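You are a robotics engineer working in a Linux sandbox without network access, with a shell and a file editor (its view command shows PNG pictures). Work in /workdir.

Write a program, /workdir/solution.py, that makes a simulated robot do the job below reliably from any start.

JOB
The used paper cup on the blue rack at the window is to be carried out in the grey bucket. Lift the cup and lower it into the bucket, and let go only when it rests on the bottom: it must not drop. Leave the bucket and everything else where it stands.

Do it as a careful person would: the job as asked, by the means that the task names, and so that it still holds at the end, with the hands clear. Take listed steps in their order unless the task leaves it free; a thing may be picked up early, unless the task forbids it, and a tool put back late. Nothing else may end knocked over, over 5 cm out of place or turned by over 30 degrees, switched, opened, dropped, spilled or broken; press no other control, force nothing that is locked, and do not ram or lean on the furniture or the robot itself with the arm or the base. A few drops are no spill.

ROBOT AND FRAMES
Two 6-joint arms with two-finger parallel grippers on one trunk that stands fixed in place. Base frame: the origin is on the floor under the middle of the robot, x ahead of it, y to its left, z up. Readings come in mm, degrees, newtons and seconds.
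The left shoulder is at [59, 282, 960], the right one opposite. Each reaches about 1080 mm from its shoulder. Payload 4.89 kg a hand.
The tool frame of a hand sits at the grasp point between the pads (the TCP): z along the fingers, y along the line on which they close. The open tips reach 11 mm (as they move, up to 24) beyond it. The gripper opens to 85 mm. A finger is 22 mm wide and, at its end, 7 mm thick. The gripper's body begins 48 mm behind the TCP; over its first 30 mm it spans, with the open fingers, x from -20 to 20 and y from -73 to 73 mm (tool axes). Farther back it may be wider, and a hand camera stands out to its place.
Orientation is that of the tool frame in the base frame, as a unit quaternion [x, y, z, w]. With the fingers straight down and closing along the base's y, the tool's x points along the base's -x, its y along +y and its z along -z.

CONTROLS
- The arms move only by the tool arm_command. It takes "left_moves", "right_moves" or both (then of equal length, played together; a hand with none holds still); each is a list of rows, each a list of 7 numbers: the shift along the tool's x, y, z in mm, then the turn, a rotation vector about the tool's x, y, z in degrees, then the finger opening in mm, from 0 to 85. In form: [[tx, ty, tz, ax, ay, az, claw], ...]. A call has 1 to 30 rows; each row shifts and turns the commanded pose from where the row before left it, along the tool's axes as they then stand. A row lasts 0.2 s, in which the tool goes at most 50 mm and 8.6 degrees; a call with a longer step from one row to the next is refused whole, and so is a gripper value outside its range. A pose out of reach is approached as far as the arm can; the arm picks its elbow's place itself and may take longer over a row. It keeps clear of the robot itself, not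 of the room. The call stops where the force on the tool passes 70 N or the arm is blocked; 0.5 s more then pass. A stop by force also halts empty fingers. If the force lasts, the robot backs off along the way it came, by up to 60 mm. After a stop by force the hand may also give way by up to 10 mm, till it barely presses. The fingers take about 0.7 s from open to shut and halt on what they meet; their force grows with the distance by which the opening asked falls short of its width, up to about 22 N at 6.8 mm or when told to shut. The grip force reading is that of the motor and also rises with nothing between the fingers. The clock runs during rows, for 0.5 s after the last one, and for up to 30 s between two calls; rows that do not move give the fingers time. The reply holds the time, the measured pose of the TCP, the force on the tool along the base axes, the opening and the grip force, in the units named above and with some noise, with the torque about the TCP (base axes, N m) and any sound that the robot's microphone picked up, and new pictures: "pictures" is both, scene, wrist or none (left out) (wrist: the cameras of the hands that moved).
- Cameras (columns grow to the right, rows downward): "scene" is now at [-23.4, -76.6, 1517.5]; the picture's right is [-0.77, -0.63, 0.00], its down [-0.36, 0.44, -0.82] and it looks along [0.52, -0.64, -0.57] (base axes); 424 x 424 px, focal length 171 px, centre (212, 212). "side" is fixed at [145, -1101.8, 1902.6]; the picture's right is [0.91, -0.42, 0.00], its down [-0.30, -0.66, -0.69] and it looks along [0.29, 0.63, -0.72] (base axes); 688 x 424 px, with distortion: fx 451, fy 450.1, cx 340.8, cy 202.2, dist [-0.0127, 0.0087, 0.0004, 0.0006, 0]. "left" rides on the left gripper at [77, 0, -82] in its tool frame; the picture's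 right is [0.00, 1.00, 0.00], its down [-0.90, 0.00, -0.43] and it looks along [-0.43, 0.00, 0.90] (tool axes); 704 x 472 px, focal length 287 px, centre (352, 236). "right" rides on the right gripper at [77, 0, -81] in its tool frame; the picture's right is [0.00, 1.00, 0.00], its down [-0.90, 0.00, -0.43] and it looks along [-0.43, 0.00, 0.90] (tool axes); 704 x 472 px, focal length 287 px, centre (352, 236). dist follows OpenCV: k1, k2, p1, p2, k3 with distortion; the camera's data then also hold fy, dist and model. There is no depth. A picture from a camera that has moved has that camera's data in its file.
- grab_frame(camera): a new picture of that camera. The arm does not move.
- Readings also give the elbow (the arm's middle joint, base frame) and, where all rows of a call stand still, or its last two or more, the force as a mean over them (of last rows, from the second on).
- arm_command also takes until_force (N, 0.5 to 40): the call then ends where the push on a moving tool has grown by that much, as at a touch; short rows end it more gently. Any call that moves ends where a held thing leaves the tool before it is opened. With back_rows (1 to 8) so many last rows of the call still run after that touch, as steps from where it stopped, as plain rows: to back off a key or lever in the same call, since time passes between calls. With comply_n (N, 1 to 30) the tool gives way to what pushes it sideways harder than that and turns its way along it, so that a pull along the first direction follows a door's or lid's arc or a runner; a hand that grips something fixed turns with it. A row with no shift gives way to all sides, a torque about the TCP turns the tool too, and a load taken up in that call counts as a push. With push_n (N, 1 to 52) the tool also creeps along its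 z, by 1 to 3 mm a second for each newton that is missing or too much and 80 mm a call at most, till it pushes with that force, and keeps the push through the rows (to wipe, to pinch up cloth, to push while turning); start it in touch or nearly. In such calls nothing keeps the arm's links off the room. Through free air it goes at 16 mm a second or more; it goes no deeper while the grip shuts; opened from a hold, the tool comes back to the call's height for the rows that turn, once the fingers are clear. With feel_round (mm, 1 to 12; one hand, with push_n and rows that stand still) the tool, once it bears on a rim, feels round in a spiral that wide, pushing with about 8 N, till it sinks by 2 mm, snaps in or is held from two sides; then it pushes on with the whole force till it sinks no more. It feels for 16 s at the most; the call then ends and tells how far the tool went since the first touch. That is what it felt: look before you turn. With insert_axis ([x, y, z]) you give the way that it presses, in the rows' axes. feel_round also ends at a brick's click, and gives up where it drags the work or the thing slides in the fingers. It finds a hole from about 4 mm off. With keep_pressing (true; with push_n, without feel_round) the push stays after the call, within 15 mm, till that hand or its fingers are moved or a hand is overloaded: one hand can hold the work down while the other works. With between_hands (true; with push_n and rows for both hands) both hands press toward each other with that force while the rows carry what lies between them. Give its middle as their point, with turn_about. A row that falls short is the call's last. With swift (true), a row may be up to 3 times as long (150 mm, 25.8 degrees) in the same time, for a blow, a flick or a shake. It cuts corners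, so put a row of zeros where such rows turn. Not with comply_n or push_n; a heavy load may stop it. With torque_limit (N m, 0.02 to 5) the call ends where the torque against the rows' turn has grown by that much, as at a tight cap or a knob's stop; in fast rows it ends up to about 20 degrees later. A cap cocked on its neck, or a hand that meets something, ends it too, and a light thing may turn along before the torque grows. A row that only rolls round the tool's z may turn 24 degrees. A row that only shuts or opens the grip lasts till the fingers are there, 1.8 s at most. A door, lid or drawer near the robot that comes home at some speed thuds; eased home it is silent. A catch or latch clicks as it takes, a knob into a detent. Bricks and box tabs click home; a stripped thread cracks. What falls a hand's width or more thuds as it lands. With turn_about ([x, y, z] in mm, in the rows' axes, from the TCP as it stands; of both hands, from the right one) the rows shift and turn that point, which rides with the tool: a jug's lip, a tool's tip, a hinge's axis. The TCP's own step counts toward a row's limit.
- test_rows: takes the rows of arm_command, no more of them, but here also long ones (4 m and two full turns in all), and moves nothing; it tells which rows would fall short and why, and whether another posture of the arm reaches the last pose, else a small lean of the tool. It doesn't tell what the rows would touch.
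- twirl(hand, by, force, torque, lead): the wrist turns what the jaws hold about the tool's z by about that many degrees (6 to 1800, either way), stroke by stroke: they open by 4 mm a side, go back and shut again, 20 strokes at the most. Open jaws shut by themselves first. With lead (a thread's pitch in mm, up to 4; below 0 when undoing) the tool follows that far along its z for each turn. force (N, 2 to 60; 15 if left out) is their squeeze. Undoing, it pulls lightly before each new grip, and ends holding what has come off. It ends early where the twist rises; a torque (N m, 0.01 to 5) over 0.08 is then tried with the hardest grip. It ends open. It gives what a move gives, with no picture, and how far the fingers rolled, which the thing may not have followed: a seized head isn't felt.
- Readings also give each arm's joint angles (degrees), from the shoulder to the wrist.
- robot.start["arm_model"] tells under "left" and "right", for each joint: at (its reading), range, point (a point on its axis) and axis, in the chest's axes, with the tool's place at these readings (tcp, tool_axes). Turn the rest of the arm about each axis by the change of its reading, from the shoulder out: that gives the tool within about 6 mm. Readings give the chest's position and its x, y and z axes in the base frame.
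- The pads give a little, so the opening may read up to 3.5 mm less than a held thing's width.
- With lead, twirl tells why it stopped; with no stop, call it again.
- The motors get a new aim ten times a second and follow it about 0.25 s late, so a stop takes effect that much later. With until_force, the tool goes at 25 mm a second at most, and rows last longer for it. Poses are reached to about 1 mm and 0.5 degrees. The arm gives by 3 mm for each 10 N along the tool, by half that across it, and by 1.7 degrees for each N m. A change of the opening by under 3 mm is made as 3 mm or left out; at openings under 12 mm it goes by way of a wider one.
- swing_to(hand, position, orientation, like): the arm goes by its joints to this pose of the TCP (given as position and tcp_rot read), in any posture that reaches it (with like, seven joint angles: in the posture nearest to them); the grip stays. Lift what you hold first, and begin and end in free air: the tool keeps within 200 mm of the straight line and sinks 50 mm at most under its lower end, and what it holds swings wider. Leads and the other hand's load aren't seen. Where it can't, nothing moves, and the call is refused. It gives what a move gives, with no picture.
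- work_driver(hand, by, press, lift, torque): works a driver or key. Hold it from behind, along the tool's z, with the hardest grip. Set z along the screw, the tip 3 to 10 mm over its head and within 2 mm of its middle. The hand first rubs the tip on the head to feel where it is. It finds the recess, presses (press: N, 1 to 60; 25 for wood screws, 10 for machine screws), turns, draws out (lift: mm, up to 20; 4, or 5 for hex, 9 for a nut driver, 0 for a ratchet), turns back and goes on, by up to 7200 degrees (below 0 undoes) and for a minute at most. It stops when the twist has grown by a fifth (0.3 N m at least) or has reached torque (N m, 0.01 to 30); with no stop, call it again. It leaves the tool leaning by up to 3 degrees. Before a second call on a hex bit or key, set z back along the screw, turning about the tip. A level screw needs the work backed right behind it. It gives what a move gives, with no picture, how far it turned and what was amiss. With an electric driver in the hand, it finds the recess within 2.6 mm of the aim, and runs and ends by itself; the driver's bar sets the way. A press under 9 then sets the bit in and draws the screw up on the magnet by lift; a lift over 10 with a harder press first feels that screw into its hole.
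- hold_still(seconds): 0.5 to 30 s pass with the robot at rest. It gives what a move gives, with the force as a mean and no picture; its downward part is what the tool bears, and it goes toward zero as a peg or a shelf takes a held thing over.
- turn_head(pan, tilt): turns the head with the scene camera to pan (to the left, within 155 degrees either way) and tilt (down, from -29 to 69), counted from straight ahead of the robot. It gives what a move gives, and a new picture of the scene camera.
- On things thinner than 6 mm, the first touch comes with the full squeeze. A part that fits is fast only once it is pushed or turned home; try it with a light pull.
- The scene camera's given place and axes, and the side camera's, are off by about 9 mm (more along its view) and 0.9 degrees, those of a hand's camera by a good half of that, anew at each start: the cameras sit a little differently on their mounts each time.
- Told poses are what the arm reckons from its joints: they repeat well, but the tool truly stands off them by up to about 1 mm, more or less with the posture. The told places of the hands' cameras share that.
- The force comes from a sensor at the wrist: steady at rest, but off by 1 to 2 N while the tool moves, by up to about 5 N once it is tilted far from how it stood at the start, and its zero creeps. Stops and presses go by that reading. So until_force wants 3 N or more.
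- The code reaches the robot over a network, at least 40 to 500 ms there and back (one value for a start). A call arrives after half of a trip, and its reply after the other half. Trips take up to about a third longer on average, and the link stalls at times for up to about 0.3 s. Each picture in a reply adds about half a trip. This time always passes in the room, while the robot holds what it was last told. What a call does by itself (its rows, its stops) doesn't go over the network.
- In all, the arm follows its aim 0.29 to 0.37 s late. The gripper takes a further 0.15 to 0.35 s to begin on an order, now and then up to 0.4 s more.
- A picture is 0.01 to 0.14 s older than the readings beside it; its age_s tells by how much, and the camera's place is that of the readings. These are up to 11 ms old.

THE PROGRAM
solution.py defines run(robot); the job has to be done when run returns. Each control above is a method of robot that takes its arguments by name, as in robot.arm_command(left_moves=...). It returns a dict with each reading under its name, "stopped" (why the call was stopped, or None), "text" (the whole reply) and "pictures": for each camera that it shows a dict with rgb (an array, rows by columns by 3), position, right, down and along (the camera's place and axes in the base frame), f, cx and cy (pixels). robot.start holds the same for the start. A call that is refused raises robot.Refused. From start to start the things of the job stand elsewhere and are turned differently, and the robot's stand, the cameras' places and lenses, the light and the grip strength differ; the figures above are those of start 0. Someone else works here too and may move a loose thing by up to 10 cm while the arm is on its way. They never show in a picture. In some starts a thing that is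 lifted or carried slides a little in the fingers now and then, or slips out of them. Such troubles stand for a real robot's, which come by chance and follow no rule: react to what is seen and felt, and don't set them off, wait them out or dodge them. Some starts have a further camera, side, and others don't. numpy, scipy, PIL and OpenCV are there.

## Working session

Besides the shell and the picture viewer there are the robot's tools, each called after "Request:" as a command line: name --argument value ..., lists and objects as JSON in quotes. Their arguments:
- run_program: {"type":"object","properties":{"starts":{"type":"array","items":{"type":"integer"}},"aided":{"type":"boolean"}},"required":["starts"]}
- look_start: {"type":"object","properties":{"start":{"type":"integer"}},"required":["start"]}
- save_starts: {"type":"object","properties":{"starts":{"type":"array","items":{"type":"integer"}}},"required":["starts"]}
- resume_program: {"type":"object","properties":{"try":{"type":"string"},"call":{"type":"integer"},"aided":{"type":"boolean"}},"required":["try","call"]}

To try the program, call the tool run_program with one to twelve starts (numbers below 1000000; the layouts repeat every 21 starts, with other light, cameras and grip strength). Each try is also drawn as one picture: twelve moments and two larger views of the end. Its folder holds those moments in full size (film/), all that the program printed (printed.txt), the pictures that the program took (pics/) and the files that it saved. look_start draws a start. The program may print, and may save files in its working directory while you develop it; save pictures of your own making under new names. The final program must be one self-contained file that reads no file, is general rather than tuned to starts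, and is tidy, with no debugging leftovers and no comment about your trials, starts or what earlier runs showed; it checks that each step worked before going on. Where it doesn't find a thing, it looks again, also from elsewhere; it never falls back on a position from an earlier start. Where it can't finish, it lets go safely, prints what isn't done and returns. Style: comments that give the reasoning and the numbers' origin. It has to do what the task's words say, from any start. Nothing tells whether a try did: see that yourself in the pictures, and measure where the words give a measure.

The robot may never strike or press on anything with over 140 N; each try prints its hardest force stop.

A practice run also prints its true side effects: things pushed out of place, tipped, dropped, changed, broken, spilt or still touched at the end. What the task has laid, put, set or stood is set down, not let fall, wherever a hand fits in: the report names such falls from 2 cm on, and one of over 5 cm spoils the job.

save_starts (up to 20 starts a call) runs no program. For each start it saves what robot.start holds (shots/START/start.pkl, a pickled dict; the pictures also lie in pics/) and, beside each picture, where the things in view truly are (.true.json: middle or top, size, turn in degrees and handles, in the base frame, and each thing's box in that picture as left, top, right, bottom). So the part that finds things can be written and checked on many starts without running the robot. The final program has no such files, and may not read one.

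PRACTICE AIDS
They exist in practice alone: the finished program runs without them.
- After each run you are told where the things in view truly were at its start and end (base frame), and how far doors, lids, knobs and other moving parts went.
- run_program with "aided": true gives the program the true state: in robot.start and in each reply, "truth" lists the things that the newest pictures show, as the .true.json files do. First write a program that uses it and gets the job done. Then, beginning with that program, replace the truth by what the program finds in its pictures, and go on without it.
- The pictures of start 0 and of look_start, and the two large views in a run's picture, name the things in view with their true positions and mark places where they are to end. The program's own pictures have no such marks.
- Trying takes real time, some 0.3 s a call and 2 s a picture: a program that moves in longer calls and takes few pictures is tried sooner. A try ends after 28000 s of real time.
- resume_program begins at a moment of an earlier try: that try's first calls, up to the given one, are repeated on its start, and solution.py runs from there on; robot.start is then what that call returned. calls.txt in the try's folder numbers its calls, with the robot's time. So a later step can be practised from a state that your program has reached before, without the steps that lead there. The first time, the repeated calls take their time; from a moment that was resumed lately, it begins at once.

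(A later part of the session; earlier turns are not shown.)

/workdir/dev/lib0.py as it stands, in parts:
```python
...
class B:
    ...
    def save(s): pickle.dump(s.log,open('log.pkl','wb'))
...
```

Request:
run_program --starts '[311,312,313,314,316,317,318,319,320,336,357,378]' --aided false

```text
start 311: the program ran to its end; ended at 80 s after 40 calls; force stops 0; side effects: none; picture: runs/021_start311/film.png
truly, at the start (base frame, mm): paper cup middle [665.0, 164.0, 1036.0], turned -171.0 degrees; bucket middle [718.0, -146.0, 1102.0], turned -145.0 degrees; bucket handle middle [642.0, -37.0, 1208.0], turned to 93.0 degrees (shut 93.0, open -93.0)
truly, at the end (base frame, mm): paper cup middle [733.0, -131.0, 1040.0], turned -168.0 degrees; bucket middle [718.0, -146.0, 1102.0], turned -145.0 degrees; bucket handle middle [642.0, -37.0, 1208.0], turned to 93.0 degrees (shut 93.0, open -93.0)
truly, parts that move: bucket handle turns from 93 (shut) to -93 (open) degrees: 93 at the start, 93 to 93 on the way, 93 at the end
The cup rests on the bottom of the bucket.

start 312: the program ran to its end; ended at 76 s after 42 calls; force stops 0; side effects: none; picture: runs/021_start312/film.png
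truly, at the start (base frame, mm): paper cup middle [596.0, 204.0, 1036.0], turned -78.0 degrees; bucket middle [730.0, -78.0, 1102.0], turned -39.0 degrees; bucket handle middle [647.0, -182.0, 1208.0], turned to 93.0 degrees (shut 93.0, open -93.0)
truly, at the end (base frame, mm): paper cup middle [746.0, -58.0, 1040.0], turned -92.0 degrees; bucket middle [730.0, -78.0, 1102.0], turned -38.0 degrees; bucket handle middle [647.0, -182.0, 1208.0], turned to 93.0 degrees (shut 93.0, open -93.0)
truly, parts that move: bucket handle turns from 93 (shut) to -93 (open) degrees: 93 at the start, 93 to 93 on the way, 93 at the end
The cup rests on the bottom of the bucket.

start 313: the program ran to its end; ended at 74 s after 40 calls; force stops 0; side effects: none; picture: runs/021_start313/film.png
truly, at the start (base frame, mm): paper cup middle [508.0, 280.0, 1036.0], turned 31.0 degrees; bucket middle [695.0, -129.0, 1102.0], turned 26.0 degrees
truly, at the end (base frame, mm): paper cup middle [715.0, -116.0, 1040.0], turned 19.0 degrees; bucket middle [695.0, -129.0, 1102.0], turned 27.0 degrees; bucket handle middle [754.0, -248.0, 1208.0], turned to 93.0 degrees (shut 93.0, open -93.0)
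truly, parts that move: bucket handle turns from 93 (shut) to -93 (open) degrees: 93 at the start, 93 to 93 on the way, 93 at the end
The cup rests on the bottom of the bucket.

start 314: the program ran to its end; ended at 111 s after 57 calls; force stops 0; side effects: none; picture: runs/021_start314/film.png
truly, at the start (base frame, mm): paper cup middle [556.0, -121.0, 1036.0], turned -95.0 degrees; bucket middle [827.0, -250.0, 1102.0], turned -4.0 degrees
truly, at the end (base frame, mm): paper cup middle [849.0, -258.0, 1040.0], turned -96.0 degrees; bucket middle [827.0, -250.0, 1102.0], turned -4.0 degrees; bucket handle middle [818.0, -383.0, 1208.0], turned to 93.0 degrees (shut 93.0, open -93.0); water pump box middle [940.0, 84.0, 1225.0], turned -93.0 degrees
truly, parts that move: bucket handle turns from 93 (shut) to -93 (open) degrees: 93 at the start, 93 to 93 on the way, 93 at the end
Setback: the cup has been moved.
The cup rests on the bottom of the bucket.

start 316: the program ran to its end; ended at 77 s after 38 calls; force stops 0; side effects: none; picture: runs/021_start316/film.png
truly, at the start (base frame, mm): paper cup middle [593.0, -9.0, 1036.0], turned 176.0 degrees; bucket middle [691.0, -230.0, 1102.0], turned -171.0 degrees; bucket handle middle [670.0, -99.0, 1208.0], turned to 93.0 degrees (shut 93.0, open -93.0)
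truly, at the end (base frame, mm): paper cup middle [712.0, -243.0, 1040.0], turned 163.0 degrees; bucket middle [691.0, -230.0, 1102.0], turned -171.0 degrees; bucket handle middle [670.0, -99.0, 1208.0], turned to 93.0 degrees (shut 93.0, open -93.0)
truly, parts that move: bucket handle turns from 93 (shut) to -93 (open) degrees: 93 at the start, 93 to 93 on the way, 93 at the end
The cup rests on the bottom of the bucket.

start 317: the program ran to its end; ended at 76 s after 38 calls; force stops 0; side effects: none; picture: runs/021_start317/film.png
truly, at the start (base frame, mm): paper cup middle [603.0, 201.0, 1036.0], turned -76.0 degrees; bucket middle [653.0, -120.0, 1102.0], turned -163.0 degrees; bucket handle middle [615.0, 7.0, 1208.0], turned to 93.0 degrees (shut 93.0, open -93.0)
truly, at the end (base frame, mm): paper cup middle [672.0, -103.0, 1040.0], turned -89.0 degrees; bucket middle [653.0, -120.0, 1102.0], turned -163.0 degrees; bucket handle middle [615.0, 7.0, 1208.0], turned to 93.0 degrees (shut 93.0, open -93.0)
truly, parts that move: bucket handle turns from 93 (shut) to -93 (open) degrees: 93 at the start, 93 to 93 on the way, 93 at the end
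The cup rests on the bottom of the bucket.

start 318: the program ran to its end; ended at 76 s after 40 calls; force stops 0; side effects: none; picture: runs/021_start318/film.png
truly, at the start (base frame, mm): paper cup middle [565.0, 84.0, 1036.0], turned 85.0 degrees; bucket middle [848.0, -134.0, 1102.0], turned -81.0 degrees; bucket handle middle [717.0, -155.0, 1208.0], turned to 93.0 degrees (shut 93.0, open -93.0)
truly, at the end (base frame, mm): paper cup middle [885.0, -132.0, 1040.0], turned 19.0 degrees; bucket middle [848.0, -134.0, 1102.0], turned -81.0 degrees; bucket handle middle [717.0, -155.0, 1208.0], turned to 93.0 degrees (shut 93.0, open -93.0)
truly, parts that move: bucket handle turns from 93 (shut) to -93 (open) degrees: 93 at the start, 93 to 93 on the way, 93 at the end
The cup rests on the bottom of the bucket.

start 319: the program ran to its end; ended at 85 s after 44 calls; force stops 0; side effects: none; picture: runs/021_start319/film.png
truly, at the start (base frame, mm): paper cup middle [502.0, 135.0, 1036.0], turned 165.0 degrees; bucket middle [686.0, -164.0, 1102.0], turned 142.0 degrees
truly, at the end (base frame, mm): paper cup middle [704.0, -175.0, 1040.0], turned 137.0 degrees; bucket middle [686.0, -164.0, 1102.0], turned 142.0 degrees; bucket handle middle [767.0, -59.0, 1208.0], turned to 93.0 degrees (shut 93.0, open -93.0)
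truly, parts that move: bucket handle turns from 93 (shut) to -93 (open) degrees: 93 at the start, 93 to 93 on the way, 93 at the end
The cup rests on the bottom of the bucket.

start 320: the program ran to its end; ended at 78 s after 38 calls; force stops 0; side effects: none; picture: runs/021_start320/film.png
truly, at the start (base frame, mm): paper cup middle [595.0, -6.0, 1036.0], turned -16.0 degrees; bucket middle [640.0, -224.0, 1102.0], turned 2.0 degrees; bucket handle middle [644.0, -357.0, 1208.0], turned to 93.0 degrees (shut 93.0, open -93.0)
truly, at the end (base frame, mm): paper cup middle [661.0, -243.0, 1040.0], turned -25.0 degrees; bucket middle [640.0, -224.0, 1102.0], turned 2.0 degrees; bucket handle middle [644.0, -357.0, 1208.0], turned to 93.0 degrees (shut 93.0, open -93.0)
truly, parts that move: bucket handle turns from 93 (shut) to -93 (open) degrees: 93 at the start, 93 to 93 on the way, 93 at the end
The cup rests on the bottom of the bucket.

start 336: the program ran to its end; ended at 94 s after 40 calls; force stops 0; side effects: none; picture: runs/021_start336/film.png
truly, at the start (base frame, mm): paper cup middle [448.0, -416.0, 1005.0], turned 21.0 degrees; bucket middle [441.0, -686.0, 1102.0], turned 61.0 degrees; oil filter middle [706.0, -15.0, 1018.0], turned -135.0 degrees
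truly, at the end (base frame, mm): paper cup middle [410.0, -700.0, 1040.0], turned 130.0 degrees; bucket middle [441.0, -686.0, 1102.0], turned 61.0 degrees; bucket handle middle [558.0, -750.0, 1208.0], turned to 93.0 degrees (shut 93.0, open -93.0); water pump box middle [762.0, -496.0, 1225.0], turned -138.0 degrees
truly, parts that move: bucket handle turns from 93 (shut) to -93 (open) degrees: 93 at the start, 93 to 93 on the way, 93 at the end
The cup rests on the bottom of the bucket.

start 357: the program ran to its end; ended at 105 s after 40 calls; force stops 0; side effects: none; picture: runs/021_start357/film.png
truly, at the start (base frame, mm): paper cup middle [448.0, -416.0, 1005.0], turned 21.0 degrees; bucket middle [441.0, -686.0, 1102.0], turned 61.0 degrees; oil filter middle [706.0, -15.0, 1018.0], turned -135.0 degrees
truly, at the end (base frame, mm): paper cup middle [405.0, -696.0, 1040.0], turned 135.0 degrees; bucket middle [441.0, -686.0, 1102.0], turned 61.0 degrees; bucket handle middle [558.0, -750.0, 1208.0], turned to 93.0 degrees (shut 93.0, open -93.0); water pump box middle [762.0, -496.0, 1225.0], turned -138.0 degrees
truly, parts that move: bucket handle turns from 93 (shut) to -93 (open) degrees: 93 at the start, 93 to 93 on the way, 93 at the end
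The cup rests on the bottom of the bucket.

start 378: the program ran to its end; ended at 96 s after 40 calls; force stops 0; side effects: none; picture: runs/021_start378/film.png
truly, at the start (base frame, mm): paper cup middle [448.0, -416.0, 1005.0], turned 21.0 degrees; bucket middle [441.0, -686.0, 1102.0], turned 61.0 degrees; oil filter middle [706.0, -15.0, 1018.0], turned -135.0 degrees
truly, at the end (base frame, mm): paper cup middle [409.0, -697.0, 1040.0], turned 133.0 degrees; bucket middle [441.0, -686.0, 1102.0], turned 61.0 degrees; bucket handle middle [558.0, -750.0, 1208.0], turned to 93.0 degrees (shut 93.0, open -93.0); water pump box middle [762.0, -496.0, 1225.0], turned -138.0 degrees
truly, parts that move: bucket handle turns from 93 (shut) to -93 (open) degrees: 93 at the start, 93 to 93 on the way, 93 at the end
The cup rests on the bottom of the bucket.
```

```bash
cd /workdir && md5sum solution.py && for d in runs/020_* runs/021_*; do cmp -s $d/solution.py solution.py || echo "differs $d"; done; python3 - <<'E'
from PIL import Image, ImageDraw
import glob
ds = sorted(glob.glob('runs/020_*')) + sorted(glob.glob('runs/021_*'))
W,H=330,220
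im=Image.new('RGB',(W*4,H*6))
for i,d in enumerate(ds):
    f=Image.open(d+'/film.png').convert('RGB').crop((660,600,1260,1000)).resize((W,H))
    ImageDraw.Draw(f).rectangle((0,0,34,14),fill='black'); ImageDraw.Draw(f).text((4,1),d[-3:],fill='white')
    im.paste(f,(i%4*W,i//4*H))
im.save('/tmp/ends_24.png')
E
cat runs/021_start312/calls.txt | tr '\n' ';'; grep -nE "open\(|pickle|truth|import " solution.py
```

```text
547de7ded0718bd0336f1996e894dfac  solution.py
1 3.3 s arm_command;2 5.2 s arm_command;3 5.3 s grab_frame;4 6.8 s arm_command;5 6.9 s grab_frame;6 8.1 s arm_command;7 8.3 s grab_frame;8 13.1 s arm_command;9 13.2 s grab_frame;10 14.4 s arm_command;11 14.6 s grab_frame;12 16.0 s arm_command;13 16.2 s grab_frame;14 19.9 s arm_command;15 25.2 s arm_command;16 26.6 s arm_command;17 26.7 s grab_frame;18 27.8 s arm_command;19 27.9 s grab_frame;20 30.2 s arm_command;21 30.3 s grab_frame;22 32.5 s arm_command;23 32.7 s grab_frame;24 33.8 s arm_command;25 33.9 s grab_frame;26 36.0 s arm_command;27 37.1 s hold_still;28 40.9 s arm_command;29 41.1 s grab_frame;30 44.4 s arm_command;31 47.0 s arm_command;32 47.1 s grab_frame;33 49.3 s arm_command;34 60.4 s arm_command;35 65.1 s arm_command;36 66.3 s arm_command;37 67.2 s arm_command;38 69.3 s arm_command;39 70.4 s hold_still;40 74.4 s arm_command;41 76.2 s arm_command;42 76.3 s grab_frame;16:from collections import namedtuple
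18:import cv2
19:import numpy as np
20:from scipy.spatial import ConvexHull, cKDTree
21:from scipy.spatial.transform import Rotation
```

View /workdir/runs/021_start312/film.png

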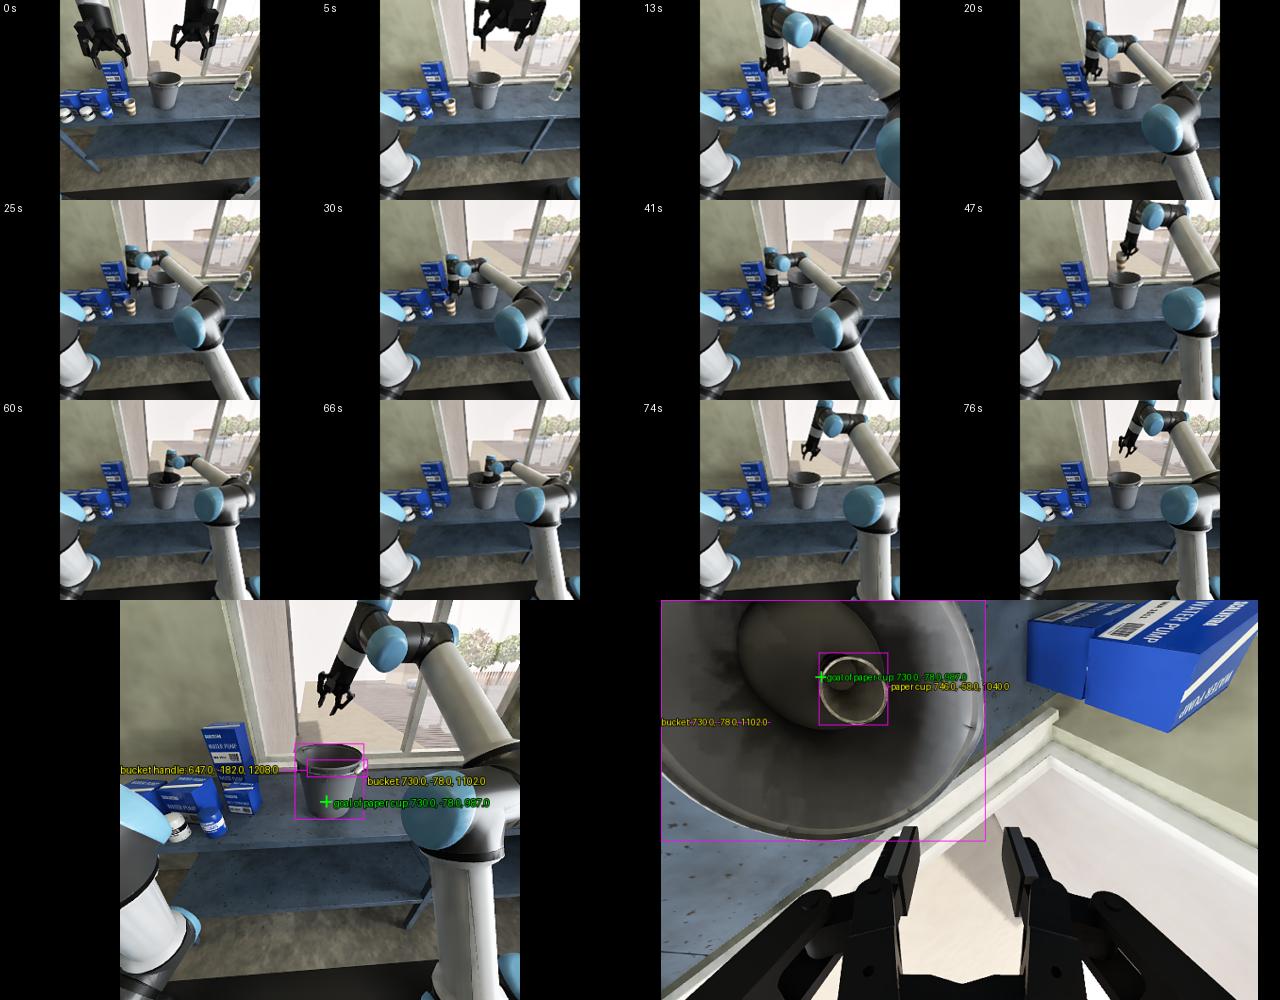

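View /tmp/ends_24.png

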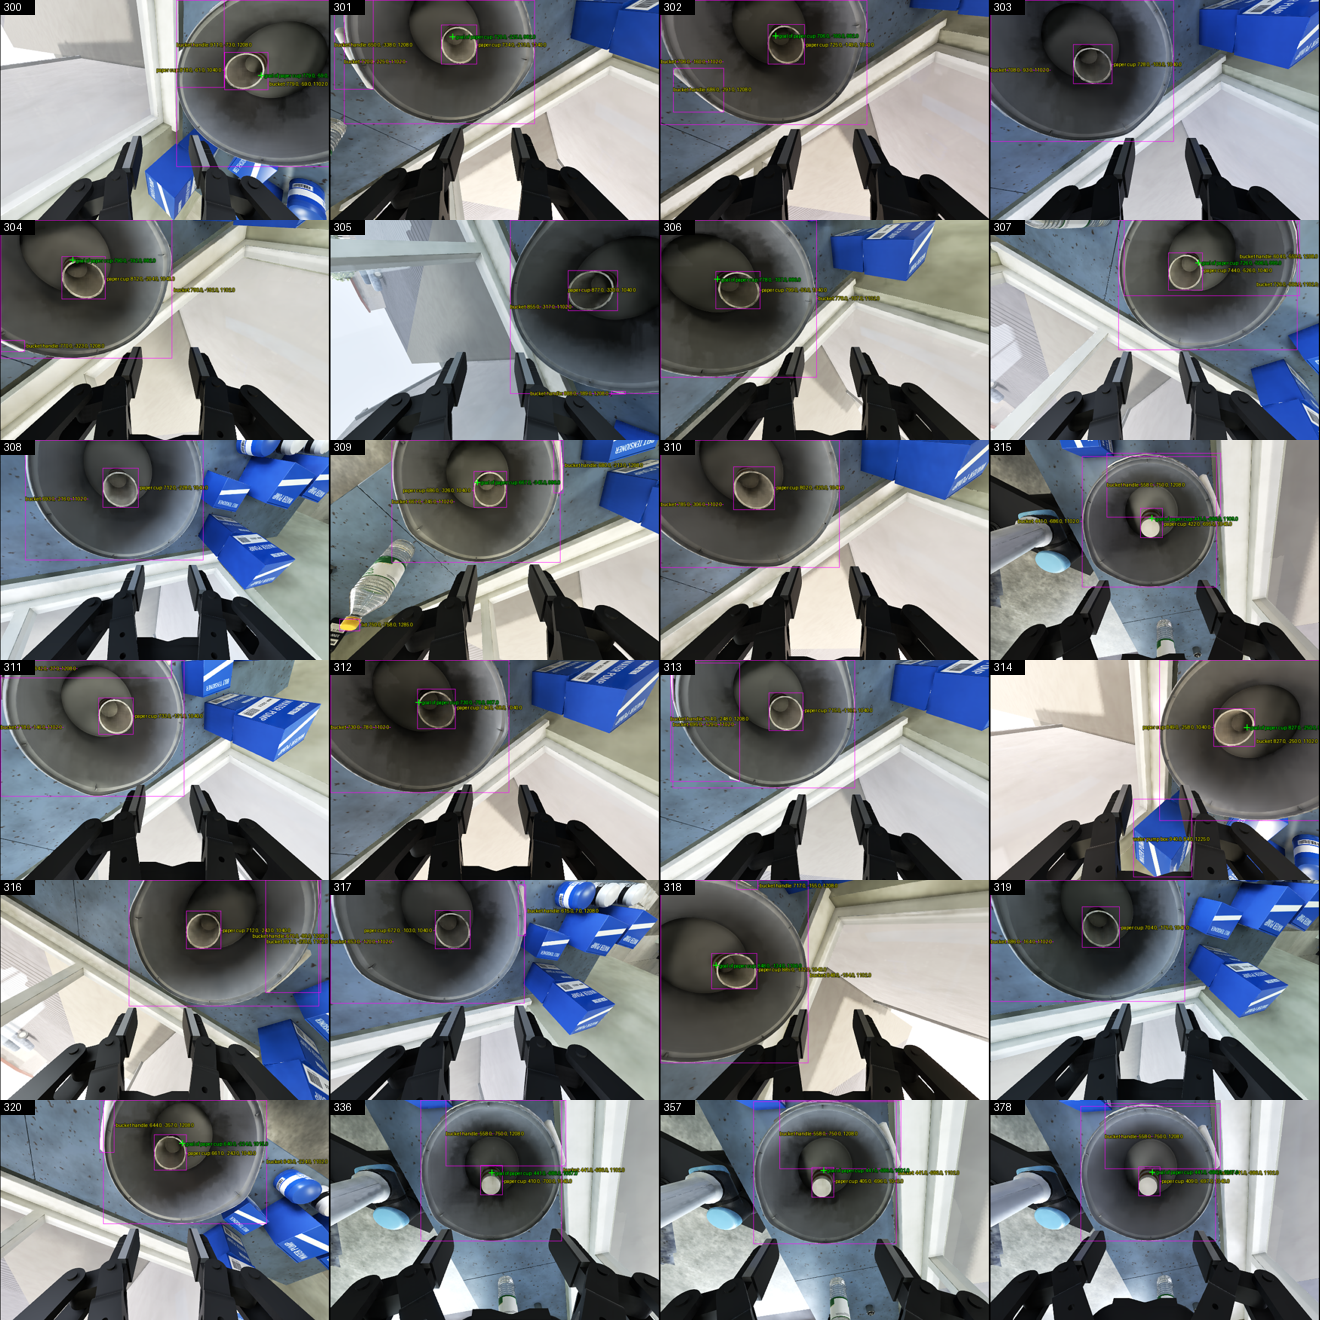

